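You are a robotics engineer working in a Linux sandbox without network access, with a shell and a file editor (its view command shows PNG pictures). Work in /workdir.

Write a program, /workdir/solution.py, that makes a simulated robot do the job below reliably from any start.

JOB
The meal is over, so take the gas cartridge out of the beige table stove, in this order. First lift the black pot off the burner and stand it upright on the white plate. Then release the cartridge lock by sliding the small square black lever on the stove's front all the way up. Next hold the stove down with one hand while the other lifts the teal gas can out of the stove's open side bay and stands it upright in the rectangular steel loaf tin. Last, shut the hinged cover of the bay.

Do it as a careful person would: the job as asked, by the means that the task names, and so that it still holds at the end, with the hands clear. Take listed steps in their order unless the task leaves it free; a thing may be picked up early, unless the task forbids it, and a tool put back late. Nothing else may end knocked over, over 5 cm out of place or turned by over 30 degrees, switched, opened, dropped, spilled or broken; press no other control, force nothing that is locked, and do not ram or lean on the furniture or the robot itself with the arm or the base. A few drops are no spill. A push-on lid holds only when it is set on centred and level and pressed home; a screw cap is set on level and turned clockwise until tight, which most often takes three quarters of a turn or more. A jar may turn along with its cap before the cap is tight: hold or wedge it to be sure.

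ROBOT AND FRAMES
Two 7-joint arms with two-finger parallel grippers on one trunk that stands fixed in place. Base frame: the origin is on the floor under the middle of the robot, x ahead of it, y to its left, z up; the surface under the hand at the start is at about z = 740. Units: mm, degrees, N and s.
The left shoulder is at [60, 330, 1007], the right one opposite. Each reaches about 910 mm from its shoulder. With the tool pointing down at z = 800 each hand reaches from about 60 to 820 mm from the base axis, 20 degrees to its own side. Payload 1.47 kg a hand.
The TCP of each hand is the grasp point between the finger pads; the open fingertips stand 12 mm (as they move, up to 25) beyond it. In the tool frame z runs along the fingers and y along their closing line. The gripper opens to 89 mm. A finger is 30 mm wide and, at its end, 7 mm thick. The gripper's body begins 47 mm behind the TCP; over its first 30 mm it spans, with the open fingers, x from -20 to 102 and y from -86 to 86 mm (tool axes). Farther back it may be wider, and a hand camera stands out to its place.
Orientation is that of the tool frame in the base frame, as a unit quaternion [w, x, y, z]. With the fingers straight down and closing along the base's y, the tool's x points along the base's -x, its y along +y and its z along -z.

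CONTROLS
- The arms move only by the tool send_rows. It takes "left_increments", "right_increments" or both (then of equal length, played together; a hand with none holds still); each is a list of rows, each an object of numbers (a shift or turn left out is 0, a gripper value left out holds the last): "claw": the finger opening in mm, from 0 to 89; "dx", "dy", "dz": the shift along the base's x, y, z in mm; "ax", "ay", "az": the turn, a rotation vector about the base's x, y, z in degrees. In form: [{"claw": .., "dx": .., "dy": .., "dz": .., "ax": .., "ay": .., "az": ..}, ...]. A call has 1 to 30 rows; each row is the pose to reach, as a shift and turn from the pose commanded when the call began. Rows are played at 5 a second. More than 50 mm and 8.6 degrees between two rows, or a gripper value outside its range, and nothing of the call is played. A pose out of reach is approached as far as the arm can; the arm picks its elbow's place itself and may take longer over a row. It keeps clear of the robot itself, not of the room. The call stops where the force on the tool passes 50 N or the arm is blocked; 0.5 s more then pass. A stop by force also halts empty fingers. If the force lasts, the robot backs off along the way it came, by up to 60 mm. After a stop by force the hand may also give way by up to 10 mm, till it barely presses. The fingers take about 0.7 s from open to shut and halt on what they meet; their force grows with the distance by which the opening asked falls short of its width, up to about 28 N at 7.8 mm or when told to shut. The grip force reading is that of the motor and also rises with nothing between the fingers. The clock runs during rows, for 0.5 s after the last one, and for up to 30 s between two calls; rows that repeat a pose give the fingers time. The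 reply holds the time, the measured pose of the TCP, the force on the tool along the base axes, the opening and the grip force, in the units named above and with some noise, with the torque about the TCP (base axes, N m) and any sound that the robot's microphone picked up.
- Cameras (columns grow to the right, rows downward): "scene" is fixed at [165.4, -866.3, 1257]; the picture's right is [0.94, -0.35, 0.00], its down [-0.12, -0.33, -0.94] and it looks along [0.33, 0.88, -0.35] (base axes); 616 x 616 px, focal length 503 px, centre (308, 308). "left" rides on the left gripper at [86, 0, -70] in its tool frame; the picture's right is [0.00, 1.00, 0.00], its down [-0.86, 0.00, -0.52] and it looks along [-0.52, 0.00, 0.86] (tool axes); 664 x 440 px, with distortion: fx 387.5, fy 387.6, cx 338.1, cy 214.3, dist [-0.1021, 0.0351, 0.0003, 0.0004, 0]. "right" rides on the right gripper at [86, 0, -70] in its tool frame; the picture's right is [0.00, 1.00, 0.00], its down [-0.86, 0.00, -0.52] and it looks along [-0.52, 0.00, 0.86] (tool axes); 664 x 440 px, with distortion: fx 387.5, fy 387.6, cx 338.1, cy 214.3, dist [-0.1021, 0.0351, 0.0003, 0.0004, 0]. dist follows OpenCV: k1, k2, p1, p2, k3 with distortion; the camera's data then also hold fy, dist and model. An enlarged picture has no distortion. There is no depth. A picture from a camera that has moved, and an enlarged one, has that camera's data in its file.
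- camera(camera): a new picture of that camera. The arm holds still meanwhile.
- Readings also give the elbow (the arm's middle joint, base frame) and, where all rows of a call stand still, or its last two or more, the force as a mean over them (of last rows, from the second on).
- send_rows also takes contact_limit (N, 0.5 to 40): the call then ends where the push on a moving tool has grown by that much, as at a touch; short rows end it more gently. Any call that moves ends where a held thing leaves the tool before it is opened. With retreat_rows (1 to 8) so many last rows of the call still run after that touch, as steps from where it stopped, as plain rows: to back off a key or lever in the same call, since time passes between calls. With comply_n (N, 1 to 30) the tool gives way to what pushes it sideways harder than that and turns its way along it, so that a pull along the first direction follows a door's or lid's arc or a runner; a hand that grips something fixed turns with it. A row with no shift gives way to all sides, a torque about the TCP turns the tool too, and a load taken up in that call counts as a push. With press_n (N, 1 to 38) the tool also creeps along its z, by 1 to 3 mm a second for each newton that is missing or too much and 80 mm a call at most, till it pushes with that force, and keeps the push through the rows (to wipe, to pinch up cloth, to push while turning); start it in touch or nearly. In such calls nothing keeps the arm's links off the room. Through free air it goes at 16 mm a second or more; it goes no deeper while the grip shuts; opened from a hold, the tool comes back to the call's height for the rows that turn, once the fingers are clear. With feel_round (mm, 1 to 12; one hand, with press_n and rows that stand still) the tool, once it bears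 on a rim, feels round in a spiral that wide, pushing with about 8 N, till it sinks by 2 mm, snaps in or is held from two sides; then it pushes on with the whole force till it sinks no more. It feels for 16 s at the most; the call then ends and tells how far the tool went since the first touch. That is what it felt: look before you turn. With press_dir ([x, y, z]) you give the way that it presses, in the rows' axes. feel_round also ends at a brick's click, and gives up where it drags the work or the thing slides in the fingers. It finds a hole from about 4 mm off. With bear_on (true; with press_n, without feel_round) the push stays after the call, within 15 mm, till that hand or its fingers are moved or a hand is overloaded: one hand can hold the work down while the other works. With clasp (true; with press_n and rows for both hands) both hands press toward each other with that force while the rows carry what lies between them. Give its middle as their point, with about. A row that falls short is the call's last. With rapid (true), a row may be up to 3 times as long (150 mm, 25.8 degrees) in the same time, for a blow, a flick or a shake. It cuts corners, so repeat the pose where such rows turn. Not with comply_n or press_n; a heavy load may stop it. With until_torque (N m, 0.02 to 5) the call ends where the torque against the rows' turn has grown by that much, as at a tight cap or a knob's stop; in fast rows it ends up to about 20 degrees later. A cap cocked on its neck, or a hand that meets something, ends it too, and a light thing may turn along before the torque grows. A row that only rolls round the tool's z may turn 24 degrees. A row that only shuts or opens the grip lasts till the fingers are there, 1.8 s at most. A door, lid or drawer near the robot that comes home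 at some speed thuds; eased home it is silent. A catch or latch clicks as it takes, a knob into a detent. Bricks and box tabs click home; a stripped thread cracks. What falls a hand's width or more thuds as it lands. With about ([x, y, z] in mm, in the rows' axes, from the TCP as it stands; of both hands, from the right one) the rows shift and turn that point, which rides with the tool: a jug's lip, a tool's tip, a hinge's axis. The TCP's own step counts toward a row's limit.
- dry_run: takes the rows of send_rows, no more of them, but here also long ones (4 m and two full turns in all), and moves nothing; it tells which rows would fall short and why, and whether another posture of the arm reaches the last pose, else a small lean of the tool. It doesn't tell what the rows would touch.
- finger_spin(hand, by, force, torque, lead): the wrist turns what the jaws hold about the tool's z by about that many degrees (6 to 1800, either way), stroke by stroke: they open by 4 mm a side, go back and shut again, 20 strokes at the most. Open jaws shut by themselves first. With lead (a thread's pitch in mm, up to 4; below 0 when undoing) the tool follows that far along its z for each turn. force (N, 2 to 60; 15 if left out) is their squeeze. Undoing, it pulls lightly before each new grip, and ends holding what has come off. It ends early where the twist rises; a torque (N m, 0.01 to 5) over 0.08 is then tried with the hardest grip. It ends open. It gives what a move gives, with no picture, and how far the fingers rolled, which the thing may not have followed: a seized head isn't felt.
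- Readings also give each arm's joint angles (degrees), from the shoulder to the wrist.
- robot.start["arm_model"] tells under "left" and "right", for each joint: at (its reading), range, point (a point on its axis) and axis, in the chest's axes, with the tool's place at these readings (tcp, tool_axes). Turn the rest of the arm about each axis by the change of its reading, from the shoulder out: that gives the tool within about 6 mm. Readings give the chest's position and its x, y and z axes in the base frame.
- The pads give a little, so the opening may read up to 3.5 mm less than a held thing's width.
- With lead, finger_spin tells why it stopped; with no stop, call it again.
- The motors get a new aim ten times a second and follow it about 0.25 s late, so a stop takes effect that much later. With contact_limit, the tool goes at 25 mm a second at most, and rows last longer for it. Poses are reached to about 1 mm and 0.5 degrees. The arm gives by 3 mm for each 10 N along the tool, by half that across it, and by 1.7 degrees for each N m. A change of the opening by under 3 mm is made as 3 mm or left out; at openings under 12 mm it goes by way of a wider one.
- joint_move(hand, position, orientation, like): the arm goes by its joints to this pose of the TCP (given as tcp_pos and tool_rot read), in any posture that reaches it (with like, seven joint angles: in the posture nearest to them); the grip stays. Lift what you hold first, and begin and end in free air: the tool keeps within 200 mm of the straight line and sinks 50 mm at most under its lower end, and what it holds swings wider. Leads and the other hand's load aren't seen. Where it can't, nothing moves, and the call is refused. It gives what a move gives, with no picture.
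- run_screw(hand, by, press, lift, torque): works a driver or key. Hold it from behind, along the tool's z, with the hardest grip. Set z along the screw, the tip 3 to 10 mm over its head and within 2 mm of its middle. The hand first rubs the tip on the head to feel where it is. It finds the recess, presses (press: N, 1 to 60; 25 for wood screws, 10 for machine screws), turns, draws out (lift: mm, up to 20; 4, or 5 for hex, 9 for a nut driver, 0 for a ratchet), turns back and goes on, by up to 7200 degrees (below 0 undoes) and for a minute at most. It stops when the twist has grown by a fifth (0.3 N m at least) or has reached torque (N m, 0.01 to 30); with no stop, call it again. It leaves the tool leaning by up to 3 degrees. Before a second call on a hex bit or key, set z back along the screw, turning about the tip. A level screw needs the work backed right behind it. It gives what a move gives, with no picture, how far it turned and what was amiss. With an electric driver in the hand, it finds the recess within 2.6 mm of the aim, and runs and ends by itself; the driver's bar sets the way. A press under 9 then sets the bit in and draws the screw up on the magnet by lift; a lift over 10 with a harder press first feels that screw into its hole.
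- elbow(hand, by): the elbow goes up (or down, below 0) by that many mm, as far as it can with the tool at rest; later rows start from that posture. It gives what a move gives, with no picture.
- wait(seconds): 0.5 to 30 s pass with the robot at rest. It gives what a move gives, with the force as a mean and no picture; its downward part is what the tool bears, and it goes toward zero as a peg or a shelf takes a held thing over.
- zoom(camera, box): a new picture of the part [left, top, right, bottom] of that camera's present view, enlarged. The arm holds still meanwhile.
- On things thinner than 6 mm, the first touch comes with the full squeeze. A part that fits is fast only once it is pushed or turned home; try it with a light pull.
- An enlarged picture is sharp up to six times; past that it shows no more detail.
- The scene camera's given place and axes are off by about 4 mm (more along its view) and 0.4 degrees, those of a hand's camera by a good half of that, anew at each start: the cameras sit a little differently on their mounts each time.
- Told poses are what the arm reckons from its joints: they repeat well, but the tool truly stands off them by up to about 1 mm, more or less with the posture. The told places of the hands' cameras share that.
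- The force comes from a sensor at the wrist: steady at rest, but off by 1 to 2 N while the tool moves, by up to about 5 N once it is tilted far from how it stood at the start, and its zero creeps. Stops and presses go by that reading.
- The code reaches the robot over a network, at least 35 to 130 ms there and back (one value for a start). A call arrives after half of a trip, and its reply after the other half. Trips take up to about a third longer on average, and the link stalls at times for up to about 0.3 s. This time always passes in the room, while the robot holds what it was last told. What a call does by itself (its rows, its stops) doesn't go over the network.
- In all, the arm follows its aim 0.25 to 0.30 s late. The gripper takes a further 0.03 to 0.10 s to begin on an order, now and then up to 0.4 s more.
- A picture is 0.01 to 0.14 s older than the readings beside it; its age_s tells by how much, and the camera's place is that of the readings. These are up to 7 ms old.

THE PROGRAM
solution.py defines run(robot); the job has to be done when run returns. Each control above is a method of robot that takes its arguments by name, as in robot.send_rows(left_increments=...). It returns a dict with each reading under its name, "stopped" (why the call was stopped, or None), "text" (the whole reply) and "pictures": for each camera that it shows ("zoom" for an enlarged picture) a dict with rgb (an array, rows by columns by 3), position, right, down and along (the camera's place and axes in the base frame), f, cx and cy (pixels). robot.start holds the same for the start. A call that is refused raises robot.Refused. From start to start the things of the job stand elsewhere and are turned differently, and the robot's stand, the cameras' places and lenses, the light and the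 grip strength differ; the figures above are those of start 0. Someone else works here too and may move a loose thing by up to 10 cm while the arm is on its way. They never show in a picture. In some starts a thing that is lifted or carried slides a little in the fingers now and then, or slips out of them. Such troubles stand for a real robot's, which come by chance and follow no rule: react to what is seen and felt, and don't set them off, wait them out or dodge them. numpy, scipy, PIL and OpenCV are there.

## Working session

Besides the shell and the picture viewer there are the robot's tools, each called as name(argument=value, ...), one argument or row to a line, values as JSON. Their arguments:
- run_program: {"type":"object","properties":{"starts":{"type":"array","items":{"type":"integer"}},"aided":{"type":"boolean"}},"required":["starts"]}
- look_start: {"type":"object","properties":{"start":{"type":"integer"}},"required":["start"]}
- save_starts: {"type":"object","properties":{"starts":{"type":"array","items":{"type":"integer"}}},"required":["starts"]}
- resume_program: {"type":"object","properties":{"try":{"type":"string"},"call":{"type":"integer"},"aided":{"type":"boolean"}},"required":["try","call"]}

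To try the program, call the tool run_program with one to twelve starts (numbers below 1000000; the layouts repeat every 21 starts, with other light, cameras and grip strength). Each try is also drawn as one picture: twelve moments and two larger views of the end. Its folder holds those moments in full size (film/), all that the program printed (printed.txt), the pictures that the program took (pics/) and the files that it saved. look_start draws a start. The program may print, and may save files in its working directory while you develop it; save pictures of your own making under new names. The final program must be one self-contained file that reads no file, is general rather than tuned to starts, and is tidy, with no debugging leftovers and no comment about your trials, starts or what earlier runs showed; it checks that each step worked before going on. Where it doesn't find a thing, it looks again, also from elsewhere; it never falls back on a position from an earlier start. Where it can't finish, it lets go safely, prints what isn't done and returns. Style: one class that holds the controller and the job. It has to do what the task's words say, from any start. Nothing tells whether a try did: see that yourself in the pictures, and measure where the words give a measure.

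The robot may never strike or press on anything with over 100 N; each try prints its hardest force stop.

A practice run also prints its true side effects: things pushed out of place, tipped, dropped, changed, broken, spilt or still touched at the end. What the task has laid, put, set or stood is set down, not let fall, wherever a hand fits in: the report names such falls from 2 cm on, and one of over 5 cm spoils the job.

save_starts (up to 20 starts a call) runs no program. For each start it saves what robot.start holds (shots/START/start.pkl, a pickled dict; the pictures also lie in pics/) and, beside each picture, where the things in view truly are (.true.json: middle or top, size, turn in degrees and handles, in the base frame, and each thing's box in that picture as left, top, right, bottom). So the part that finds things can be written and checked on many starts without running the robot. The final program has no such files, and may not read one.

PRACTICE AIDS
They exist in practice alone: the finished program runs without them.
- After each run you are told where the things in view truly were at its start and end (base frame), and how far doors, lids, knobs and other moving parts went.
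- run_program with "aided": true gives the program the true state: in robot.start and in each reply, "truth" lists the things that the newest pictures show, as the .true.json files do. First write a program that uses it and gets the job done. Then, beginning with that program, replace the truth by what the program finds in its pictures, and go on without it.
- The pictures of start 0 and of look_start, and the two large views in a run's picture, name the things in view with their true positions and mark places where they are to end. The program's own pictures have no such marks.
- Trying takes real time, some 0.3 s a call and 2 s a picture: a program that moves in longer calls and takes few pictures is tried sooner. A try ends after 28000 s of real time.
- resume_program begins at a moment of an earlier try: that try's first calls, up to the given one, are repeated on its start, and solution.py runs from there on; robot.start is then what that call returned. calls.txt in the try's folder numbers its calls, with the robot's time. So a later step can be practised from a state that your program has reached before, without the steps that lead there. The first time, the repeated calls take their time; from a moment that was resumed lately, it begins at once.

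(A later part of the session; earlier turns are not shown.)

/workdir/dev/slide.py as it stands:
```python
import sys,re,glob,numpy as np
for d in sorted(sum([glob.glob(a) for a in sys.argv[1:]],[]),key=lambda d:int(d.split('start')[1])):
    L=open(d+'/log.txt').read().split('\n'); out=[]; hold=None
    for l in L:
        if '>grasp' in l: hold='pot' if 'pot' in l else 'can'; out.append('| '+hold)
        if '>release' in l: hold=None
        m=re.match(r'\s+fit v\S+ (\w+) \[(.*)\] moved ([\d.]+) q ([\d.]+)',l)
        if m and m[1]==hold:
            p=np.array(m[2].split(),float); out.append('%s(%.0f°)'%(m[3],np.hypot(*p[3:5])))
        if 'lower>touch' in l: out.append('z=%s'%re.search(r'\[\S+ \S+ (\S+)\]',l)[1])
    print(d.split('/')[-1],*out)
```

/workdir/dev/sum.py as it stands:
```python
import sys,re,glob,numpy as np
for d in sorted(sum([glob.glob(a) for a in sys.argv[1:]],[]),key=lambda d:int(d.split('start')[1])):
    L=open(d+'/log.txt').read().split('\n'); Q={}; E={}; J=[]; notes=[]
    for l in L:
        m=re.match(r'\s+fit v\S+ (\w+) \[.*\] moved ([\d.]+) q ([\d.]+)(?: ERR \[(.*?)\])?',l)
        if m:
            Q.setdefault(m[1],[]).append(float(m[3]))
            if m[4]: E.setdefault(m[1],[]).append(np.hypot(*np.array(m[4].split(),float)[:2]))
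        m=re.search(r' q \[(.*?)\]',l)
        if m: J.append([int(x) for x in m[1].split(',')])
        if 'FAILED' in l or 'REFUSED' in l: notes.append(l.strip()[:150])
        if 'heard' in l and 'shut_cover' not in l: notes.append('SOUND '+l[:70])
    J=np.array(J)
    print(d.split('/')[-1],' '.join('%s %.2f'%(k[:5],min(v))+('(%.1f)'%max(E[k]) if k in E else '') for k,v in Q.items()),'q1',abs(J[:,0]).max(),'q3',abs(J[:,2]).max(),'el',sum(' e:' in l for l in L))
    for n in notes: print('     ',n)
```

run_program(
  starts=[212,213,214,215,216,217,218,219,220,221,222,223],
)

```text
start 212: the program ran to its end; ended at 184 s after 132 calls; force stops 0; side effects: none; picture: runs/020_start212/film.png
truly, at the start (base frame, mm): earthenware pot middle [377.0, 62.0, 887.0], turned 98.0 degrees; lunch plate middle [865.0, 219.0, 751.0], turned 51.0 degrees; gas can lock lever middle [249.0, -49.0, 774.0], slid to 25.0 (shut 0.0, open 25.0); table gas stove middle [383.0, 17.0, 794.0], turned -82.0 degrees; butane can middle [400.0, -98.0, 844.0], turned 98.0 degrees; steel loaf tin middle [645.0, 48.0, 770.0], turned -93.0 degrees; gas can cover middle [409.0, -159.0, 870.0], turned to 110.0 degrees (shut 0.0, open 110.0); gas can claw middle [341.0, -93.0, 818.0], slid to 50.0 (shut 0.0, open 50.0); gas regulator pin middle [295.0, -112.0, 784.0], slid to 0.0 (shut 0.0, open 2.0); chilli middle [409.0, -310.0, 752.0], turned 102.0 degrees; table gas stove knob knob middle [258.0, -116.0, 783.0], turned to 0.0 degrees (shut 0.0, open 150.0); chilli middle [440.0, -312.0, 752.0], turned 98.0 degrees; bamboo basket middle [455.0, -320.0, 758.0], turned 90.0 degrees; chilli middle [470.0, -314.0, 752.0], turned 94.0 degrees; chilli middle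 [500.0, -316.0, 752.0], turned 90.0 degrees; rice bowl middle [380.0, 350.0, 768.0], turned 90.0 degrees
truly, at the end (base frame, mm): earthenware pot middle [863.0, 217.0, 787.0], turned 122.0 degrees; lunch plate middle [864.0, 219.0, 751.0], turned 52.0 degrees; gas can lock lever middle [249.0, -49.0, 799.0], slid to 0.2 (shut 0.0, open 25.0); table gas stove middle [383.0, 17.0, 794.0], turned -82.0 degrees; butane can middle [646.0, 47.0, 836.0], turned 141.0 degrees; steel loaf tin middle [645.0, 48.0, 770.0], turned -93.0 degrees; gas can cover middle [401.0, -97.0, 824.0], turned to -0.0 degrees (shut 0.0, open 110.0); rice bowl middle [380.0, 350.0, 768.0], turned 90.0 degrees; chilli middle [409.0, -310.0, 752.0], turned 102.0 degrees; chilli middle [440.0, -312.0, 752.0], turned 98.0 degrees; bamboo basket middle [455.0, -320.0, 758.0], turned 90.0 degrees; chilli middle [470.0, -314.0, 752.0], turned 94.0 degrees; chilli middle [500.0, -316.0, 752.0], turned 90.0 degrees; gas regulator pin middle [295.0, -113.0, 784.0], slid to 0.0 (shut 0.0, open 2.0); gas can claw middle [335.0, -44.0, 818.0], slid to 0.4 (shut 0.0, open 50.0); table gas stove knob knob middle [259.0, -116.0, 783.0], turned to 0.0 degrees (shut 0.0, open 150.0)
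truly, parts that move: gas can lock lever slides from 0 (shut) to 25 (open) mm: 25 at the start, 0.1 to 25 on the way, 0.2 at the end; gas can cover turns from 0 (shut) to 110 (open) degrees: 110 at the start, -0 to 110 on the way, -0 at the end; gas can claw slides from 0 (shut) to 50 (open) mm: 50 at the start, 0.2 to 50 on the way, 0.4 at the end; gas regulator pin slides from 0 (shut) to 2 (open) mm: 0 at the start, 0 to 0 on the way, 0 at the end; table gas stove knob knob turns from 0 (shut) to 150 (open) degrees: 0 at the start, 0 to 0 on the way, 0 at the end
The pot is on the plate, the gas can is in the tin and the cover is shut.

start 213: the program ran to its end; ended at 191 s after 133 calls; force stops 0; side effects: none; picture: runs/020_start213/film.png
truly, at the start (base frame, mm): earthenware pot middle [432.0, 50.0, 887.0], turned 97.0 degrees; lunch plate middle [757.0, 133.0, 751.0], turned -69.0 degrees; gas can lock lever middle [302.0, -59.0, 774.0], slid to 25.0 (shut 0.0, open 25.0); table gas stove middle [437.0, 5.0, 794.0], turned -83.0 degrees; butane can middle [453.0, -110.0, 844.0], turned 97.0 degrees; steel loaf tin middle [835.0, -169.0, 770.0], turned -102.0 degrees; gas can cover middle [461.0, -171.0, 870.0], turned to 110.0 degrees (shut 0.0, open 110.0); gas can claw middle [393.0, -105.0, 818.0], slid to 50.0 (shut 0.0, open 50.0); table gas stove knob knob middle [310.0, -126.0, 783.0], turned to 0.0 degrees (shut 0.0, open 150.0); chilli middle [459.0, -311.0, 752.0], turned 102.0 degrees; chilli middle [490.0, -313.0, 752.0], turned 98.0 degrees; bamboo basket middle [505.0, -320.0, 758.0], turned 90.0 degrees; chilli middle [520.0, -315.0, 752.0], turned 94.0 degrees; chilli middle [550.0, -316.0, 752.0],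 turned 90.0 degrees; rice bowl middle [430.0, 350.0, 768.0], turned 90.0 degrees
truly, at the end (base frame, mm): earthenware pot middle [755.0, 131.0, 787.0], turned 114.0 degrees; lunch plate middle [756.0, 133.0, 751.0], turned -69.0 degrees; gas can lock lever middle [302.0, -59.0, 799.0], slid to 0.4 (shut 0.0, open 25.0); table gas stove middle [437.0, 5.0, 794.0], turned -83.0 degrees; butane can middle [837.0, -170.0, 836.0], turned 120.0 degrees; steel loaf tin middle [835.0, -169.0, 770.0], turned -102.0 degrees; gas can cover middle [453.0, -110.0, 824.0], turned to -0.0 degrees (shut 0.0, open 110.0); rice bowl middle [430.0, 350.0, 768.0], turned 90.0 degrees; chilli middle [459.0, -311.0, 752.0], turned 102.0 degrees; chilli middle [490.0, -313.0, 752.0], turned 98.0 degrees; gas regulator pin middle [347.0, -123.0, 784.0], slid to 0.0 (shut 0.0, open 2.0); bamboo basket middle [505.0, -320.0, 758.0], turned 90.0 degrees; chilli middle [520.0, -315.0, 752.0], turned 94.0 degrees; gas can claw middle [388.0, -56.0, 818.0], slid to 0.7 (shut 0.0, open 50.0); table gas stove knob knob middle [310.0, -126.0, 783.0], turned to 0.0 degrees (shut 0.0, open 150.0); chilli middle [550.0, -316.0, 752.0], turned 90.0 degrees
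truly, parts that move: gas can lock lever slides from 0 (shut) to 25 (open) mm: 25 at the start, 0.3 to 25 on the way, 0.4 at the end; gas can cover turns from 0 (shut) to 110 (open) degrees: 110 at the start, -0 to 110 on the way, -0 at the end; gas can claw slides from 0 (shut) to 50 (open) mm: 50 at the start, 0.5 to 50 on the way, 0.7 at the end; table gas stove knob knob turns from 0 (shut) to 150 (open) degrees: 0 at the start, 0 to 0 on the way, 0 at the end; gas regulator pin slides from 0 (shut) to 2 (open) mm: 0 at the start, 0 to 0 on the way, 0 at the end
The pot is on the plate, the gas can is in the tin and the cover is shut.

start 214: the program ran to its end; ended at 192 s after 130 calls; force stops 0; side effects: none; picture: runs/020_start214/film.png
truly, at the start (base frame, mm): earthenware pot middle [402.0, 134.0, 887.0], turned 88.0 degrees; lunch plate middle [859.0, 222.0, 751.0], turned 148.0 degrees; gas can lock lever middle [258.0, 46.0, 774.0], slid to 25.0 (shut 0.0, open 25.0); table gas stove middle [401.0, 89.0, 794.0], turned -92.0 degrees; butane can middle [399.0, -28.0, 844.0], turned 88.0 degrees; steel loaf tin middle [770.0, -143.0, 770.0], turned 165.0 degrees; gas can cover middle [398.0, -89.0, 870.0], turned to 110.0 degrees (shut 0.0, open 110.0); gas can claw middle [342.0, -13.0, 818.0], slid to 50.0 (shut 0.0, open 50.0); gas regulator pin middle [293.0, -24.0, 784.0], slid to 0.0 (shut 0.0, open 2.0); table gas stove knob knob middle [256.0, -21.0, 783.0], turned to 0.0 degrees (shut 0.0, open 150.0); chilli middle [459.0, -261.0, 752.0], turned 102.0 degrees; chilli middle [490.0, -263.0, 752.0], turned 98.0 degrees; bamboo basket middle [505.0, -270.0, 758.0], turned 90.0 degrees; chilli middle [520.0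, -265.0, 752.0], turned 94.0 degrees; chilli middle [550.0, -266.0, 752.0], turned 90.0 degrees; rice bowl middle [430.0, 400.0, 768.0], turned 90.0 degrees
truly, at the end (base frame, mm): earthenware pot middle [857.0, 221.0, 787.0], turned 122.0 degrees; lunch plate middle [858.0, 222.0, 751.0], turned 148.0 degrees; gas can lock lever middle [258.0, 46.0, 799.0], slid to 0.1 (shut 0.0, open 25.0); table gas stove middle [401.0, 89.0, 794.0], turned -92.0 degrees; butane can middle [769.0, -142.0, 836.0], turned 123.0 degrees; steel loaf tin middle [770.0, -143.0, 770.0], turned 165.0 degrees; gas can cover middle [400.0, -27.0, 824.0], turned to -0.0 degrees (shut 0.0, open 110.0); rice bowl middle [430.0, 400.0, 768.0], turned 90.0 degrees; chilli middle [459.0, -261.0, 752.0], turned 102.0 degrees; chilli middle [490.0, -263.0, 752.0], turned 98.0 degrees; bamboo basket middle [505.0, -270.0, 758.0], turned 90.0 degrees; chilli middle [520.0, -265.0, 752.0], turned 94.0 degrees; chilli middle [550.0, -266.0, 752.0], turned 90.0 degrees; gas can claw middle [343.0, 37.0, 818.0], slid to 0.2 (shut 0.0, open 50.0); spoon middle [449.0, 500.0, 743.0], turned 8.0 degrees; gas regulator pin middle [293.0, -24.0, 784.0], slid to 0.0 (shut 0.0, open 2.0)
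truly, parts that move: gas can lock lever slides from 0 (shut) to 25 (open) mm: 25 at the start, 0 to 25 on the way, 0.1 at the end; gas can cover turns from 0 (shut) to 110 (open) degrees: 110 at the start, -0 to 110 on the way, -0 at the end; gas can claw slides from 0 (shut) to 50 (open) mm: 50 at the start, 0 to 50 on the way, 0.2 at the end; gas regulator pin slides from 0 (shut) to 2 (open) mm: 0 at the start, 0 to 0 on the way, 0 at the end; table gas stove knob knob turns from 0 (shut) to 150 (open) degrees: 0 at the start, 0 to 0 on the way, 0 at the end
The pot is on the plate, the gas can is in the tin and the cover is shut.

start 215: the program ran to its end; ended at 201 s after 138 calls; force stops 0; side effects: none; picture: runs/020_start215/film.png
truly, at the start (base frame, mm): earthenware pot middle [400.0, 45.0, 887.0], turned 90.0 degrees; lunch plate middle [796.0, 51.0, 751.0], turned 32.0 degrees; gas can lock lever middle [259.0, -47.0, 774.0], slid to 25.0 (shut 0.0, open 25.0); table gas stove middle [400.0, 0.0, 794.0], turned -90.0 degrees; butane can middle [402.0, -116.0, 844.0], turned 90.0 degrees; steel loaf tin middle [842.0, -254.0, 770.0], turned -24.0 degrees; gas can cover middle [403.0, -178.0, 870.0], turned to 110.0 degrees (shut 0.0, open 110.0); gas can claw middle [344.0, -104.0, 818.0], slid to 50.0 (shut 0.0, open 50.0); rice bowl middle [380.0, 250.0, 768.0], turned 90.0 degrees; table gas stove knob knob middle [259.0, -115.0, 783.0], turned to 0.0 degrees (shut 0.0, open 150.0); chilli middle [409.0, -410.0, 752.0], turned 102.0 degrees; bamboo basket middle [455.0, -420.0, 758.0], turned 90.0 degrees; chilli middle [440.0, -412.0, 752.0], turned 98.0 degrees; chilli middle [470.0, -414.0, 752.0], turned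 94.0 degrees; chilli middle [500.0, -416.0, 752.0], turned 90.0 degrees; spoon middle [399.0, 350.0, 743.0], turned 8.0 degrees
truly, at the end (base frame, mm): earthenware pot middle [795.0, 49.0, 787.0], turned 109.0 degrees; lunch plate middle [796.0, 51.0, 751.0], turned 33.0 degrees; gas can lock lever middle [259.0, -48.0, 799.0], slid to 0.1 (shut 0.0, open 25.0); table gas stove middle [400.0, 0.0, 794.0], turned -90.0 degrees; butane can middle [841.0, -252.0, 836.0], turned 114.0 degrees; steel loaf tin middle [842.0, -253.0, 770.0], turned -24.0 degrees; gas can cover middle [403.0, -115.0, 824.0], turned to -0.0 degrees (shut 0.0, open 110.0); rice bowl middle [380.0, 250.0, 768.0], turned 90.0 degrees; spoon middle [399.0, 350.0, 743.0], turned 8.0 degrees; chilli middle [409.0, -410.0, 752.0], turned 102.0 degrees; chopstick middle [400.0, 390.0, 741.0], turned 8.0 degrees; chilli middle [440.0, -412.0, 752.0], turned 98.0 degrees; bamboo basket middle [455.0, -420.0, 758.0], turned 90.0 degrees; gas can claw middle [344.0, -54.0, 818.0], slid to 0.2 (shut 0.0, open 50.0); chopstick middle [400.0, 406.0, 741.0], turned 8.0 degrees; chilli middle [470.0, -414.0, 752.0], turned 94.0 degrees
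truly, parts that move: gas can lock lever slides from 0 (shut) to 25 (open) mm: 25 at the start, -0 to 25 on the way, 0.1 at the end; gas can cover turns from 0 (shut) to 110 (open) degrees: 110 at the start, -0 to 110 on the way, -0 at the end; gas can claw slides from 0 (shut) to 50 (open) mm: 50 at the start, 0 to 50 on the way, 0.2 at the end; table gas stove knob knob turns from 0 (shut) to 150 (open) degrees: 0 at the start, 0 to 0 on the way, 0 at the end; gas regulator pin slides from 0 (shut) to 2 (open) mm: 0 at the start, 0 to 0 on the way, 0 at the end
The pot is on the plate, the gas can is in the tin and the cover is shut.

start 216: the program ran to its end; ended at 190 s after 133 calls; force stops 0; side effects: none; picture: runs/020_start216/film.png
truly, at the start (base frame, mm): earthenware pot middle [400.0, 95.0, 887.0], turned 90.0 degrees; lunch plate middle [875.0, 164.0, 751.0], turned -8.0 degrees; gas can lock lever middle [258.0, 3.0, 774.0], slid to 25.0 (shut 0.0, open 25.0); table gas stove middle [400.0, 50.0, 794.0], turned -90.0 degrees; butane can middle [402.0, -66.0, 844.0], turned 90.0 degrees; steel loaf tin middle [762.0, -277.0, 770.0], turned 80.0 degrees; gas can cover middle [403.0, -128.0, 870.0], turned to 110.0 degrees (shut 0.0, open 110.0); gas can claw middle [344.0, -54.0, 818.0], slid to 50.0 (shut 0.0, open 50.0); gas regulator pin middle [296.0, -66.0, 784.0], slid to 0.0 (shut 0.0, open 2.0); table gas stove knob knob middle [259.0, -65.0, 783.0], turned to 0.0 degrees (shut 0.0, open 150.0); bamboo basket middle [455.0, -370.0, 758.0], turned 90.0 degrees; chilli middle [409.0, -360.0, 752.0], turned 102.0 degrees; chilli middle [440.0, -362.0, 752.0], turned 98.0 degrees; chilli middle [470.0, -364.0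, 752.0], turned 94.0 degrees; chilli middle [500.0, -366.0, 752.0], turned 90.0 degrees; rice bowl middle [380.0, 300.0, 768.0], turned 90.0 degrees
truly, at the end (base frame, mm): earthenware pot middle [873.0, 163.0, 787.0], turned 118.0 degrees; lunch plate middle [874.0, 164.0, 751.0], turned -8.0 degrees; gas can lock lever middle [259.0, 2.0, 799.0], slid to 0.1 (shut 0.0, open 25.0); table gas stove middle [400.0, 50.0, 794.0], turned -90.0 degrees; butane can middle [762.0, -276.0, 836.0], turned 113.0 degrees; steel loaf tin middle [762.0, -277.0, 770.0], turned 80.0 degrees; gas can cover middle [403.0, -65.0, 824.0], turned to -0.0 degrees (shut 0.0, open 110.0); rice bowl middle [380.0, 300.0, 768.0], turned 90.0 degrees; chilli middle [409.0, -360.0, 752.0], turned 102.0 degrees; chilli middle [440.0, -362.0, 752.0], turned 98.0 degrees; bamboo basket middle [455.0, -370.0, 758.0], turned 90.0 degrees; chilli middle [470.0, -364.0, 752.0], turned 94.0 degrees; chilli middle [500.0, -366.0, 752.0], turned 90.0 degrees; spoon middle [399.0, 400.0, 743.0], turned 8.0 degrees; chopstick middle [400.0, 440.0, 741.0], turned 8.0 degrees; chopstick middle [400.0, 456.0, 741.0], turned 8.0 degrees
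truly, parts that move: gas can lock lever slides from 0 (shut) to 25 (open) mm: 25 at the start, 0 to 25 on the way, 0.1 at the end; gas can cover turns from 0 (shut) to 110 (open) degrees: 110 at the start, -0 to 110 on the way, -0 at the end; gas can claw slides from 0 (shut) to 50 (open) mm: 50 at the start, 0 to 50 on the way, 0.2 at the end; gas regulator pin slides from 0 (shut) to 2 (open) mm: 0 at the start, 0 to 0 on the way, 0 at the end; table gas stove knob knob turns from 0 (shut) to 150 (open) degrees: 0 at the start, 0 to 0 on the way, 0 at the end
The pot is on the plate, the gas can is in the tin and the cover is shut.

start 217: the program ran to its end; ended at 191 s after 133 calls; force stops 0; side effects: none; picture: runs/020_start217/film.png
truly, at the start (base frame, mm): earthenware pot middle [434.0, 10.0, 887.0], turned 94.0 degrees; lunch plate middle [728.0, 73.0, 751.0], turned 59.0 degrees; gas can lock lever middle [299.0, -92.0, 774.0], slid to 25.0 (shut 0.0, open 25.0); table gas stove middle [437.0, -35.0, 794.0], turned -86.0 degrees; butane can middle [447.0, -151.0, 844.0], turned 94.0 degrees; steel loaf tin middle [764.0, -236.0, 770.0], turned 61.0 degrees; gas can cover middle [453.0, -212.0, 870.0], turned to 110.0 degrees (shut 0.0, open 110.0); rice bowl middle [430.0, 250.0, 768.0], turned 90.0 degrees; gas can claw middle [389.0, -142.0, 818.0], slid to 50.0 (shut 0.0, open 50.0); spoon middle [449.0, 350.0, 743.0], turned 8.0 degrees; table gas stove knob knob middle [305.0, -160.0, 783.0], turned to 0.0 degrees (shut 0.0, open 150.0); chopstick middle [450.0, 390.0, 741.0], turned 8.0 degrees; chopstick middle [450.0, 406.0, 741.0], turned 8.0 degrees; chilli middle [459.0, -410.0, 752.0], turned 102.0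 degrees; chilli middle [490.0, -412.0, 752.0], turned 98.0 degrees; bamboo basket middle [505.0, -420.0, 758.0], turned 90.0 degrees
truly, at the end (base frame, mm): earthenware pot middle [727.0, 71.0, 787.0], turned 109.0 degrees; lunch plate middle [728.0, 73.0, 751.0], turned 59.0 degrees; gas can lock lever middle [299.0, -93.0, 799.0], slid to 0.1 (shut 0.0, open 25.0); table gas stove middle [437.0, -35.0, 794.0], turned -86.0 degrees; butane can middle [764.0, -236.0, 836.0], turned 115.0 degrees; steel loaf tin middle [764.0, -236.0, 770.0], turned 61.0 degrees; gas can cover middle [448.0, -150.0, 824.0], turned to -0.0 degrees (shut 0.0, open 110.0); rice bowl middle [430.0, 250.0, 768.0], turned 90.0 degrees; gas can claw middle [385.0, -93.0, 818.0], slid to 0.2 (shut 0.0, open 50.0); gas regulator pin middle [342.0, -159.0, 784.0], slid to 0.0 (shut 0.0, open 2.0); table gas stove knob knob middle [305.0, -160.0, 783.0], turned to 0.0 degrees (shut 0.0, open 150.0); chopstick middle [450.0, 390.0, 741.0], turned 8.0 degrees; spoon middle [449.0, 350.0, 743.0], turned 8.0 degrees; chilli middle [459.0, -410.0, 752.0], turned 102.0 degrees; chopstick middle [450.0, 406.0, 741.0], turned 8.0 degrees; chilli middle [490.0, -412.0, 752.0], turned 98.0 degrees
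truly, parts that move: gas can lock lever slides from 0 (shut) to 25 (open) mm: 25 at the start, -0 to 25 on the way, 0.1 at the end; gas can cover turns from 0 (shut) to 110 (open) degrees: 110 at the start, -0 to 110 on the way, -0 at the end; gas can claw slides from 0 (shut) to 50 (open) mm: 50 at the start, -0 to 50 on the way, 0.2 at the end; table gas stove knob knob turns from 0 (shut) to 150 (open) degrees: 0 at the start, 0 to 0 on the way, 0 at the end; gas regulator pin slides from 0 (shut) to 2 (open) mm: 0 at the start, 0 to 0 on the way, 0 at the end
The pot is on the plate, the gas can is in the tin and the cover is shut.

start 218: the program ran to its end; ended at 193 s after 133 calls; force stops 0; side effects: none; picture: runs/020_start218/film.png
truly, at the start (base frame, mm): earthenware pot middle [400.0, 145.0, 887.0], turned 90.0 degrees; lunch plate middle [758.0, 80.0, 751.0], turned 51.0 degrees; gas can lock lever middle [258.0, 53.0, 774.0], slid to 25.0 (shut 0.0, open 25.0); table gas stove middle [400.0, 100.0, 794.0], turned -90.0 degrees; butane can middle [402.0, -16.0, 844.0], turned 90.0 degrees; steel loaf tin middle [847.0, -195.0, 770.0], turned 141.0 degrees; gas can cover middle [403.0, -78.0, 870.0], turned to 110.0 degrees (shut 0.0, open 110.0); gas can claw middle [344.0, -4.0, 818.0], slid to 50.0 (shut 0.0, open 50.0); gas regulator pin middle [296.0, -16.0, 784.0], slid to 0.0 (shut 0.0, open 2.0); table gas stove knob knob middle [259.0, -15.0, 783.0], turned to 0.0 degrees (shut 0.0, open 150.0); chilli middle [409.0, -310.0, 752.0], turned 102.0 degrees; chilli middle [440.0, -312.0, 752.0], turned 98.0 degrees; bamboo basket middle [455.0, -320.0, 758.0], turned 90.0 degrees; chilli middle [470.0, -314.0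, 752.0], turned 94.0 degrees; chilli middle [500.0, -316.0, 752.0], turned 90.0 degrees; rice bowl middle [380.0, 350.0, 768.0], turned 90.0 degrees
truly, at the end (base frame, mm): earthenware pot middle [756.0, 79.0, 787.0], turned 110.0 degrees; lunch plate middle [757.0, 81.0, 751.0], turned 51.0 degrees; gas can lock lever middle [259.0, 52.0, 799.0], slid to 0.1 (shut 0.0, open 25.0); table gas stove middle [400.0, 100.0, 794.0], turned -90.0 degrees; butane can middle [848.0, -194.0, 836.0], turned 118.0 degrees; steel loaf tin middle [847.0, -195.0, 770.0], turned 141.0 degrees; gas can cover middle [403.0, -16.0, 824.0], turned to -0.0 degrees (shut 0.0, open 110.0); rice bowl middle [380.0, 350.0, 768.0], turned 90.0 degrees; chilli middle [409.0, -310.0, 752.0], turned 102.0 degrees; chilli middle [440.0, -312.0, 752.0], turned 98.0 degrees; bamboo basket middle [455.0, -320.0, 758.0], turned 90.0 degrees; chilli middle [470.0, -314.0, 752.0], turned 94.0 degrees; chilli middle [500.0, -316.0, 752.0], turned 90.0 degrees; gas can claw middle [344.0, 46.0, 818.0], slid to 0.2 (shut 0.0, open 50.0); spoon middle [399.0, 450.0, 743.0], turned 8.0 degrees; chopstick middle [400.0, 490.0, 741.0], turned 8.0 degrees
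truly, parts that move: gas can lock lever slides from 0 (shut) to 25 (open) mm: 25 at the start, 0 to 25 on the way, 0.1 at the end; gas can cover turns from 0 (shut) to 110 (open) degrees: 110 at the start, -0 to 110 on the way, -0 at the end; gas can claw slides from 0 (shut) to 50 (open) mm: 50 at the start, 0 to 50 on the way, 0.2 at the end; gas regulator pin slides from 0 (shut) to 2 (open) mm: 0 at the start, 0 to 0 on the way, 0 at the end; table gas stove knob knob turns from 0 (shut) to 150 (open) degrees: 0 at the start, 0 to 0 on the way, 0 at the end
The pot is on the plate, the gas can is in the tin and the cover is shut.

start 219: the program ran to its end; ended at 228 s after 158 calls; force stops 0; side effects: none; picture: runs/020_start219/film.png
truly, at the start (base frame, mm): earthenware pot middle [450.0, 95.0, 887.0], turned 90.0 degrees; lunch plate middle [748.0, 96.0, 751.0], turned 96.0 degrees; gas can lock lever middle [308.0, 3.0, 774.0], slid to 25.0 (shut 0.0, open 25.0); table gas stove middle [450.0, 50.0, 794.0], turned -90.0 degrees; butane can middle [452.0, -66.0, 844.0], turned 90.0 degrees; steel loaf tin middle [723.0, -293.0, 770.0], turned 52.0 degrees; gas can cover middle [453.0, -128.0, 870.0], turned to 110.0 degrees (shut 0.0, open 110.0); gas can claw middle [394.0, -54.0, 818.0], slid to 50.0 (shut 0.0, open 50.0); rice bowl middle [430.0, 300.0, 768.0], turned 90.0 degrees; gas regulator pin middle [346.0, -66.0, 784.0], slid to 0.0 (shut 0.0, open 2.0); table gas stove knob knob middle [309.0, -65.0, 783.0], turned to 0.0 degrees (shut 0.0, open 150.0); chilli middle [459.0, -360.0, 752.0], turned 102.0 degrees; chilli middle [490.0, -362.0, 752.0], turned 98.0 degrees; bamboo basket middle [505.0, -370.0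, 758.0], turned 90.0 degrees; chilli middle [520.0, -364.0, 752.0], turned 94.0 degrees; chilli middle [550.0, -366.0, 752.0], turned 90.0 degrees
truly, at the end (base frame, mm): earthenware pot middle [772.0, 79.0, 787.0], turned 111.0 degrees; lunch plate middle [773.0, 81.0, 751.0], turned 91.0 degrees; gas can lock lever middle [308.0, 1.0, 799.0], slid to 0.3 (shut 0.0, open 25.0); table gas stove middle [449.0, 49.0, 794.0], turned -90.0 degrees; butane can middle [722.0, -292.0, 836.0], turned 111.0 degrees; steel loaf tin middle [723.0, -293.0, 770.0], turned 52.0 degrees; gas can cover middle [453.0, -66.0, 824.0], turned to -0.0 degrees (shut 0.0, open 110.0); rice bowl middle [430.0, 300.0, 768.0], turned 90.0 degrees; chilli middle [459.0, -360.0, 752.0], turned 102.0 degrees; chilli middle [490.0, -362.0, 752.0], turned 98.0 degrees; bamboo basket middle [505.0, -370.0, 758.0], turned 90.0 degrees; chilli middle [520.0, -364.0, 752.0], turned 94.0 degrees; chilli middle [550.0, -366.0, 752.0], turned 90.0 degrees; table gas stove knob knob middle [309.0, -66.0, 783.0], turned to 0.0 degrees (shut 0.0, open 150.0)
truly, parts that move: gas can lock lever slides from 0 (shut) to 25 (open) mm: 25 at the start, 0.2 to 25 on the way, 0.3 at the end; gas can cover turns from 0 (shut) to 110 (open) degrees: 110 at the start, -0 to 110 on the way, -0 at the end; gas can claw slides from 0 (shut) to 50 (open) mm: 50 at the start, 0.4 to 50 on the way, 0.4 at the end; gas regulator pin slides from 0 (shut) to 2 (open) mm: 0 at the start, 0 to 0 on the way, 0 at the end; table gas stove knob knob turns from 0 (shut) to 150 (open) degrees: 0 at the start, 0 to 0 on the way, 0 at the end
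FAILED move_pot 0 the pot slipped out of the fingers
The pot is on the plate, the gas can is in the tin and the cover is shut.

start 220: the program ran to its end; ended at 191 s after 133 calls; force stops 0; side effects: none; picture: runs/020_start220/film.png
truly, at the start (base frame, mm): earthenware pot middle [400.0, 145.0, 887.0], turned 90.0 degrees; lunch plate middle [691.0, 109.0, 751.0], turned 173.0 degrees; gas can lock lever middle [258.0, 53.0, 774.0], slid to 25.0 (shut 0.0, open 25.0); table gas stove middle [400.0, 100.0, 794.0], turned -90.0 degrees; butane can middle [402.0, -17.0, 844.0], turned 90.0 degrees; steel loaf tin middle [845.0, -147.0, 770.0], turned 153.0 degrees; gas can cover middle [403.0, -78.0, 870.0], turned to 110.0 degrees (shut 0.0, open 110.0); gas can claw middle [344.0, -4.0, 818.0], slid to 50.0 (shut 0.0, open 50.0); gas regulator pin middle [296.0, -16.0, 784.0], slid to 0.0 (shut 0.0, open 2.0); table gas stove knob knob middle [259.0, -15.0, 783.0], turned to 0.0 degrees (shut 0.0, open 150.0); rice bowl middle [380.0, 350.0, 768.0], turned 90.0 degrees; chilli middle [409.0, -311.0, 752.0], turned 102.0 degrees; chilli middle [440.0, -313.0, 752.0], turned 98.0 degrees; bamboo basket middle [455.0, -320.0, 758.0], turned 90.0 degrees; chilli middle [470.0, -315.0, 752.0], turned 94.0 degrees; chilli middle [500.0, -316.0, 752.0], turned 90.0 degrees
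truly, at the end (base frame, mm): earthenware pot middle [690.0, 106.0, 787.0], turned 110.0 degrees; lunch plate middle [691.0, 109.0, 751.0], turned 173.0 degrees; gas can lock lever middle [259.0, 52.0, 799.0], slid to 0.1 (shut 0.0, open 25.0); table gas stove middle [400.0, 100.0, 794.0], turned -90.0 degrees; butane can middle [845.0, -148.0, 836.0], turned 121.0 degrees; steel loaf tin middle [845.0, -147.0, 770.0], turned 153.0 degrees; gas can cover middle [403.0, -16.0, 824.0], turned to -0.0 degrees (shut 0.0, open 110.0); rice bowl middle [380.0, 350.0, 768.0], turned 90.0 degrees; chilli middle [409.0, -311.0, 752.0], turned 102.0 degrees; chilli middle [440.0, -313.0, 752.0], turned 98.0 degrees; bamboo basket middle [455.0, -320.0, 758.0], turned 90.0 degrees; chilli middle [470.0, -315.0, 752.0], turned 94.0 degrees; chilli middle [500.0, -316.0, 752.0], turned 90.0 degrees; gas can claw middle [344.0, 46.0, 818.0], slid to 0.2 (shut 0.0, open 50.0); spoon middle [399.0, 450.0, 743.0], turned 8.0 degrees; chopstick middle [400.0, 490.0, 741.0], turned 8.0 degrees
truly, parts that move: gas can lock lever slides from 0 (shut) to 25 (open) mm: 25 at the start, -0 to 25 on the way, 0.1 at the end; gas can cover turns from 0 (shut) to 110 (open) degrees: 110 at the start, -0 to 110 on the way, -0 at the end; gas can claw slides from 0 (shut) to 50 (open) mm: 50 at the start, -0 to 50 on the way, 0.2 at the end; gas regulator pin slides from 0 (shut) to 2 (open) mm: 0 at the start, 0 to 0 on the way, 0 at the end; table gas stove knob knob turns from 0 (shut) to 150 (open) degrees: 0 at the start, 0 to 0 on the way, 0 at the end
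The pot is on the plate, the gas can is in the tin and the cover is shut.

start 221: the program ran to its end; ended at 225 s after 154 calls; force stops 0; side effects: ice tray was pushed out of place; picture: runs/020_start221/film.png
truly, at the start (base frame, mm): earthenware pot middle [395.0, 61.0, 887.0], turned 87.0 degrees; lunch plate middle [857.0, 162.0, 751.0], turned -36.0 degrees; gas can lock lever middle [249.0, -24.0, 774.0], slid to 25.0 (shut 0.0, open 25.0); table gas stove middle [393.0, 16.0, 794.0], turned -93.0 degrees; butane can middle [389.0, -100.0, 844.0], turned 87.0 degrees; steel loaf tin middle [616.0, 53.0, 770.0], turned 30.0 degrees; gas can cover middle [387.0, -162.0, 870.0], turned to 110.0 degrees (shut 0.0, open 110.0); gas can claw middle [332.0, -85.0, 818.0], slid to 50.0 (shut 0.0, open 50.0); rice bowl middle [380.0, 350.0, 768.0], turned 90.0 degrees; table gas stove knob knob middle [247.0, -92.0, 783.0], turned to 0.0 degrees (shut 0.0, open 150.0); chilli middle [409.0, -310.0, 752.0], turned 102.0 degrees; chilli middle [440.0, -312.0, 752.0], turned 98.0 degrees; bamboo basket middle [455.0, -320.0, 758.0], turned 90.0 degrees; chilli middle [470.0, -314.0, 752.0], turned 94.0 degrees; spoon middle [399.0, 450.0, 743.0], turned 8.0 degrees; chilli middle [500.0, -316.0, 752.0], turned 90.0 degrees
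truly, at the end (base frame, mm): earthenware pot middle [855.0, 161.0, 787.0], turned 151.0 degrees; lunch plate middle [856.0, 163.0, 751.0], turned -36.0 degrees; gas can lock lever middle [249.0, -25.0, 799.0], slid to 0.1 (shut 0.0, open 25.0); table gas stove middle [393.0, 16.0, 794.0], turned -93.0 degrees; butane can middle [610.0, 2.0, 836.0], turned 139.0 degrees; steel loaf tin middle [609.0, 2.0, 770.0], turned 51.0 degrees; gas can cover middle [390.0, -99.0, 824.0], turned to -0.0 degrees (shut 0.0, open 110.0); rice bowl middle [380.0, 350.0, 768.0], turned 90.0 degrees; chilli middle [409.0, -310.0, 752.0], turned 102.0 degrees; chilli middle [440.0, -312.0, 752.0], turned 98.0 degrees; bamboo basket middle [455.0, -320.0, 758.0], turned 90.0 degrees; chilli middle [470.0, -314.0, 752.0], turned 94.0 degrees; chilli middle [500.0, -316.0, 752.0], turned 90.0 degrees; spoon middle [399.0, 450.0, 743.0], turned 8.0 degrees; chopstick middle [400.0, 490.0, 741.0], turned 8.0 degrees; table gas stove knob knob middle [246.0, -92.0, 783.0], turned to 0.0 degrees (shut 0.0, open 150.0)
truly, parts that move: gas can lock lever slides from 0 (shut) to 25 (open) mm: 25 at the start, 0 to 25 on the way, 0.1 at the end; gas can cover turns from 0 (shut) to 110 (open) degrees: 110 at the start, -0 to 110 on the way, -0 at the end; gas can claw slides from 0 (shut) to 50 (open) mm: 50 at the start, 0 to 50 on the way, 0 at the end; table gas stove knob knob turns from 0 (shut) to 150 (open) degrees: 0 at the start, 0 to 0 on the way, 0 at the end; gas regulator pin slides from 0 (shut) to 2 (open) mm: 0 at the start, 0 to 0 on the way, 0 at the end
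FAILED move_pot 0 the pot slipped out of the fingers
The pot is on the plate, the gas can is in the tin and the cover is shut.

start 222: the program ran to its end; ended at 192 s after 133 calls; force stops 0; side effects: none; picture: runs/020_start222/film.png
truly, at the start (base frame, mm): earthenware pot middle [450.0, 95.0, 887.0], turned 90.0 degrees; lunch plate middle [779.0, 93.0, 751.0], turned 169.0 degrees; gas can lock lever middle [308.0, 3.0, 774.0], slid to 25.0 (shut 0.0, open 25.0); table gas stove middle [450.0, 50.0, 794.0], turned -90.0 degrees; butane can middle [452.0, -66.0, 844.0], turned 90.0 degrees; steel loaf tin middle [868.0, -128.0, 770.0], turned -31.0 degrees; gas can cover middle [453.0, -128.0, 870.0], turned to 110.0 degrees (shut 0.0, open 110.0); gas can claw middle [394.0, -54.0, 818.0], slid to 50.0 (shut 0.0, open 50.0); rice bowl middle [430.0, 300.0, 768.0], turned 90.0 degrees; gas regulator pin middle [346.0, -66.0, 784.0], slid to 0.0 (shut 0.0, open 2.0); table gas stove knob knob middle [309.0, -65.0, 783.0], turned to 0.0 degrees (shut 0.0, open 150.0); spoon middle [449.0, 400.0, 743.0], turned 8.0 degrees; chopstick middle [450.0, 440.0, 741.0], turned 8.0 degrees; chopstick middle [450.0, 456.0, 741.0], turned 8.0 degrees; chilli middle [459.0, -360.0, 752.0], turned 102.0 degrees; chilli middle [490.0, -362.0, 752.0], turned 98.0 degrees
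truly, at the end (base frame, mm): earthenware pot middle [778.0, 91.0, 787.0], turned 112.0 degrees; lunch plate middle [778.0, 93.0, 751.0], turned 169.0 degrees; gas can lock lever middle [309.0, 3.0, 799.0], slid to 0.1 (shut 0.0, open 25.0); table gas stove middle [450.0, 50.0, 794.0], turned -90.0 degrees; butane can middle [868.0, -128.0, 836.0], turned 122.0 degrees; steel loaf tin middle [868.0, -128.0, 770.0], turned -31.0 degrees; gas can cover middle [453.0, -65.0, 824.0], turned to -0.0 degrees (shut 0.0, open 110.0); rice bowl middle [430.0, 300.0, 768.0], turned 90.0 degrees; chilli middle [459.0, -360.0, 752.0], turned 102.0 degrees; chilli middle [490.0, -362.0, 752.0], turned 98.0 degrees; bamboo basket middle [505.0, -370.0, 758.0], turned 90.0 degrees; chilli middle [520.0, -364.0, 752.0], turned 94.0 degrees; spoon middle [449.0, 400.0, 743.0], turned 8.0 degrees; chopstick middle [450.0, 440.0, 741.0], turned 8.0 degrees; chilli middle [550.0, -366.0, 752.0], turned 90.0 degrees; chopstick middle [450.0, 456.0, 741.0], turned 8.0 degrees
truly, parts that move: gas can lock lever slides from 0 (shut) to 25 (open) mm: 25 at the start, 0 to 25 on the way, 0.1 at the end; gas can cover turns from 0 (shut) to 110 (open) degrees: 110 at the start, -0 to 110 on the way, -0 at the end; gas can claw slides from 0 (shut) to 50 (open) mm: 50 at the start, 0 to 50 on the way, 0.2 at the end; gas regulator pin slides from 0 (shut) to 2 (open) mm: 0 at the start, 0 to 0 on the way, 0 at the end; table gas stove knob knob turns from 0 (shut) to 150 (open) degrees: 0 at the start, 0 to 0 on the way, 0 at the end
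The pot is on the plate, the gas can is in the tin and the cover is shut.

start 223: the program ran to its end; ended at 189 s after 130 calls; force stops 0; side effects: none; picture: runs/020_start223/film.png
truly, at the start (base frame, mm): earthenware pot middle [334.0, 73.0, 887.0], turned 94.0 degrees; lunch plate middle [606.0, 7.0, 751.0], turned -76.0 degrees; table gas stove middle [337.0, 28.0, 794.0], turned -86.0 degrees; butane can middle [346.0, -88.0, 844.0], turned 94.0 degrees; steel loaf tin middle [872.0, -16.0, 770.0], turned -175.0 degrees; gas can cover middle [351.0, -149.0, 870.0], turned to 110.0 degrees (shut 0.0, open 110.0); gas can claw middle [287.0, -79.0, 818.0], slid to 50.0 (shut 0.0, open 50.0); gas regulator pin middle [240.0, -95.0, 784.0], slid to 0.0 (shut 0.0, open 2.0); table gas stove knob knob middle [203.0, -95.0, 783.0], turned to 0.0 degrees (shut 0.0, open 150.0); rice bowl middle [380.0, 350.0, 768.0], turned 90.0 degrees; chilli middle [409.0, -310.0, 752.0], turned 102.0 degrees; chilli middle [440.0, -312.0, 752.0], turned 98.0 degrees; bamboo basket middle [455.0, -320.0, 758.0], turned 90.0 degrees; chilli middle [470.0, -314.0, 752.0], turned 94.0 degrees; chilli middle [500.0, -316.0, 752.0], turned 90.0 degrees
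truly, at the end (base frame, mm): earthenware pot middle [605.0, 4.0, 787.0], turned 99.0 degrees; lunch plate middle [606.0, 7.0, 751.0], turned -76.0 degrees; gas can lock lever middle [199.0, -28.0, 799.0], slid to 0.1 (shut 0.0, open 25.0); table gas stove middle [337.0, 28.0, 794.0], turned -86.0 degrees; butane can middle [872.0, -14.0, 836.0], turned 129.0 degrees; steel loaf tin middle [872.0, -16.0, 770.0], turned -175.0 degrees; gas can cover middle [347.0, -87.0, 824.0], turned to -0.0 degrees (shut 0.0, open 110.0); rice bowl middle [380.0, 350.0, 768.0], turned 90.0 degrees; chilli middle [409.0, -310.0, 752.0], turned 102.0 degrees; chilli middle [440.0, -312.0, 752.0], turned 98.0 degrees; bamboo basket middle [455.0, -320.0, 758.0], turned 90.0 degrees; chilli middle [470.0, -314.0, 752.0], turned 94.0 degrees; chilli middle [500.0, -316.0, 752.0], turned 90.0 degrees; spoon middle [399.0, 450.0, 743.0], turned 8.0 degrees; gas can claw middle [284.0, -29.0, 818.0], slid to 0.2 (shut 0.0, open 50.0); chopstick middle [400.0, 490.0, 741.0], turned 8.0 degrees
truly, parts that move: gas can cover turns from 0 (shut) to 110 (open) degrees: 110 at the start, -0 to 110 on the way, -0 at the end; gas can claw slides from 0 (shut) to 50 (open) mm: 50 at the start, 0 to 50 on the way, 0.2 at the end; gas regulator pin slides from 0 (shut) to 2 (open) mm: 0 at the start, 0 to 0 on the way, 0 at the end; table gas stove knob knob turns from 0 (shut) to 150 (open) degrees: 0 at the start, 0 to 0 on the way, 0 at the end; gas can lock lever slides from 0 (shut) to 25 (open) mm: 25 at the start, 0 to 25 on the way, 0.1 at the end
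The pot is on the plate, the gas can is in the tin and the cover is shut.
```

```bash
cd /workdir && cp dev/main.py solution.py; python3 dev/sum.py 'runs/020_*'; python3 dev/slide.py 'runs/020_*'
```

```text
020_start212 stove 0.33 plate 0.84 tin 0.43 pot 0.47 claw 0.15 can 0.60 handl 0.83 bay 0.06 q1 73 q3 70 el 2
020_start213 stove 0.34 plate 0.69 tin 0.43 pot 0.53 claw 0.16 can 0.67 handl 0.82 bay 0.06 q1 61 q3 80 el 2
020_start214 stove 0.63 plate 0.90 tin 0.11 pot 0.51 claw 0.18 can 0.72 handl 0.79 bay 0.06 q1 75 q3 49 el 1
020_start215 stove 0.42 plate 0.90 tin 0.65 pot 0.53 claw 0.13 can 0.66 handl 0.88 bay 0.06 q1 170 q3 160 el 2
020_start216 stove 0.39 plate 0.88 tin 0.60 pot 0.54 claw 0.19 can 0.68 handl 0.87 bay 0.07 q1 72 q3 48 el 2
020_start217 stove 0.39 plate 0.89 tin 0.64 pot 0.55 claw 0.16 can 0.66 handl 0.86 bay 0.06 q1 68 q3 35 el 2
020_start218 stove 0.69 plate 0.70 tin 0.64 pot 0.52 claw 0.17 can 0.67 handl 0.79 bay 0.07 q1 77 q3 62 el 2
      REFUSED j:move_pot>find_plate>look_at_plate>travel it found no way there; nothing moved
020_start219 stove 0.27 plate 0.04 tin 0.60 pot 0.59 claw 0.18 can 0.71 handl 0.86 bay 0.06 q1 103 q3 122 el 2
      !! FAILED move_pot 0 RuntimeError('the pot slipped out of the fingers')
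020_start220 stove 0.65 plate 0.87 tin 0.66 pot 0.54 claw 0.10 can 0.61 handl 0.89 bay 0.06 q1 77 q3 60 el 2
020_start221 stove 0.37 plate 0.83 tin 0.43 pot 0.11 claw 0.13 can 0.61 handl 0.78 bay 0.06 q1 87 q3 135 el 3
      !! FAILED move_pot 0 RuntimeError('the pot slipped out of the fingers')
020_start222 stove 0.32 plate 0.87 tin 0.64 pot 0.53 claw 0.15 can 0.63 handl 0.89 bay 0.07 q1 62 q3 47 el 2
020_start223 stove 0.35 plate 0.85 tin 0.64 pot 0.57 claw 0.20 can 0.64 handl 0.90 bay 0.07 q1 76 q3 50 el 1
020_start212 | pot 1.2(1°) 3.7(2°) z=806.6 1.8(1°) | can 0.3(0°) 0.5(0°) 0.3(0°) z=888.9
020_start213 | pot 1.2(1°) 3.0(1°) z=808.6 2.1(1°) | can 1.6(0°) 0.4(0°) 0.6(0°) z=887.8
020_start214 | pot 0.7(0°) 3.0(1°) z=808.2 0.5(0°) | can 1.1(0°) 0.6(0°) 0.3(0°) z=889.5
020_start215 | pot 1.5(1°) 1.9(1°) z=809.0 1.5(1°) | can 1.0(0°) 0.8(0°) 0.6(0°) z=942.3 0.2(0°) z=886.6
020_start216 | pot 13.0(1°) 2.4(1°) z=818.0 3.3(2°) | can 9.3(0°) 5.9(1°) 0.5(0°) z=904.7
020_start217 | pot 1.5(0°) 2.5(1°) z=807.2 2.7(2°) | can 14.8(0°) 0.5(0°) 0.3(0°) z=902.4
020_start218 | pot 2.5(1°) 3.6(2°) z=809.2 0.7(0°) | can 0.7(0°) 6.9(1°) 5.7(0°) z=901.5
020_start219 | pot 49.9(13°) | pot 16.7(17°) 1.9(1°) 1.5(1°) z=811.1 1.4(1°) | can 1.2(0°) 2.4(1°) 4.8(0°) z=895.4
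020_start220 | pot 8.8(3°) 2.4(0°) z=813.1 2.1(2°) | can 0.9(0°) 4.0(0°) 0.3(0°) z=891.6
020_start221 | pot 37.3(6°) 6.8(1°) 3.6(1°) | pot 4.8(5°) 3.2(1°) z=811.1 0.9(1°) | can 22.7(1°) 0.7(0°) 0.7(0°) z=909.9
020_start222 | pot 2.0(1°) 2.5(1°) z=808.1 2.5(1°) | can 1.2(0°) 0.6(0°) 0.5(0°) z=889.4
020_start223 | pot 1.3(1°) 1.5(1°) z=808.5 2.4(2°) | can 0.5(0°) 0.4(0°) 0.3(0°) z=889.8
```

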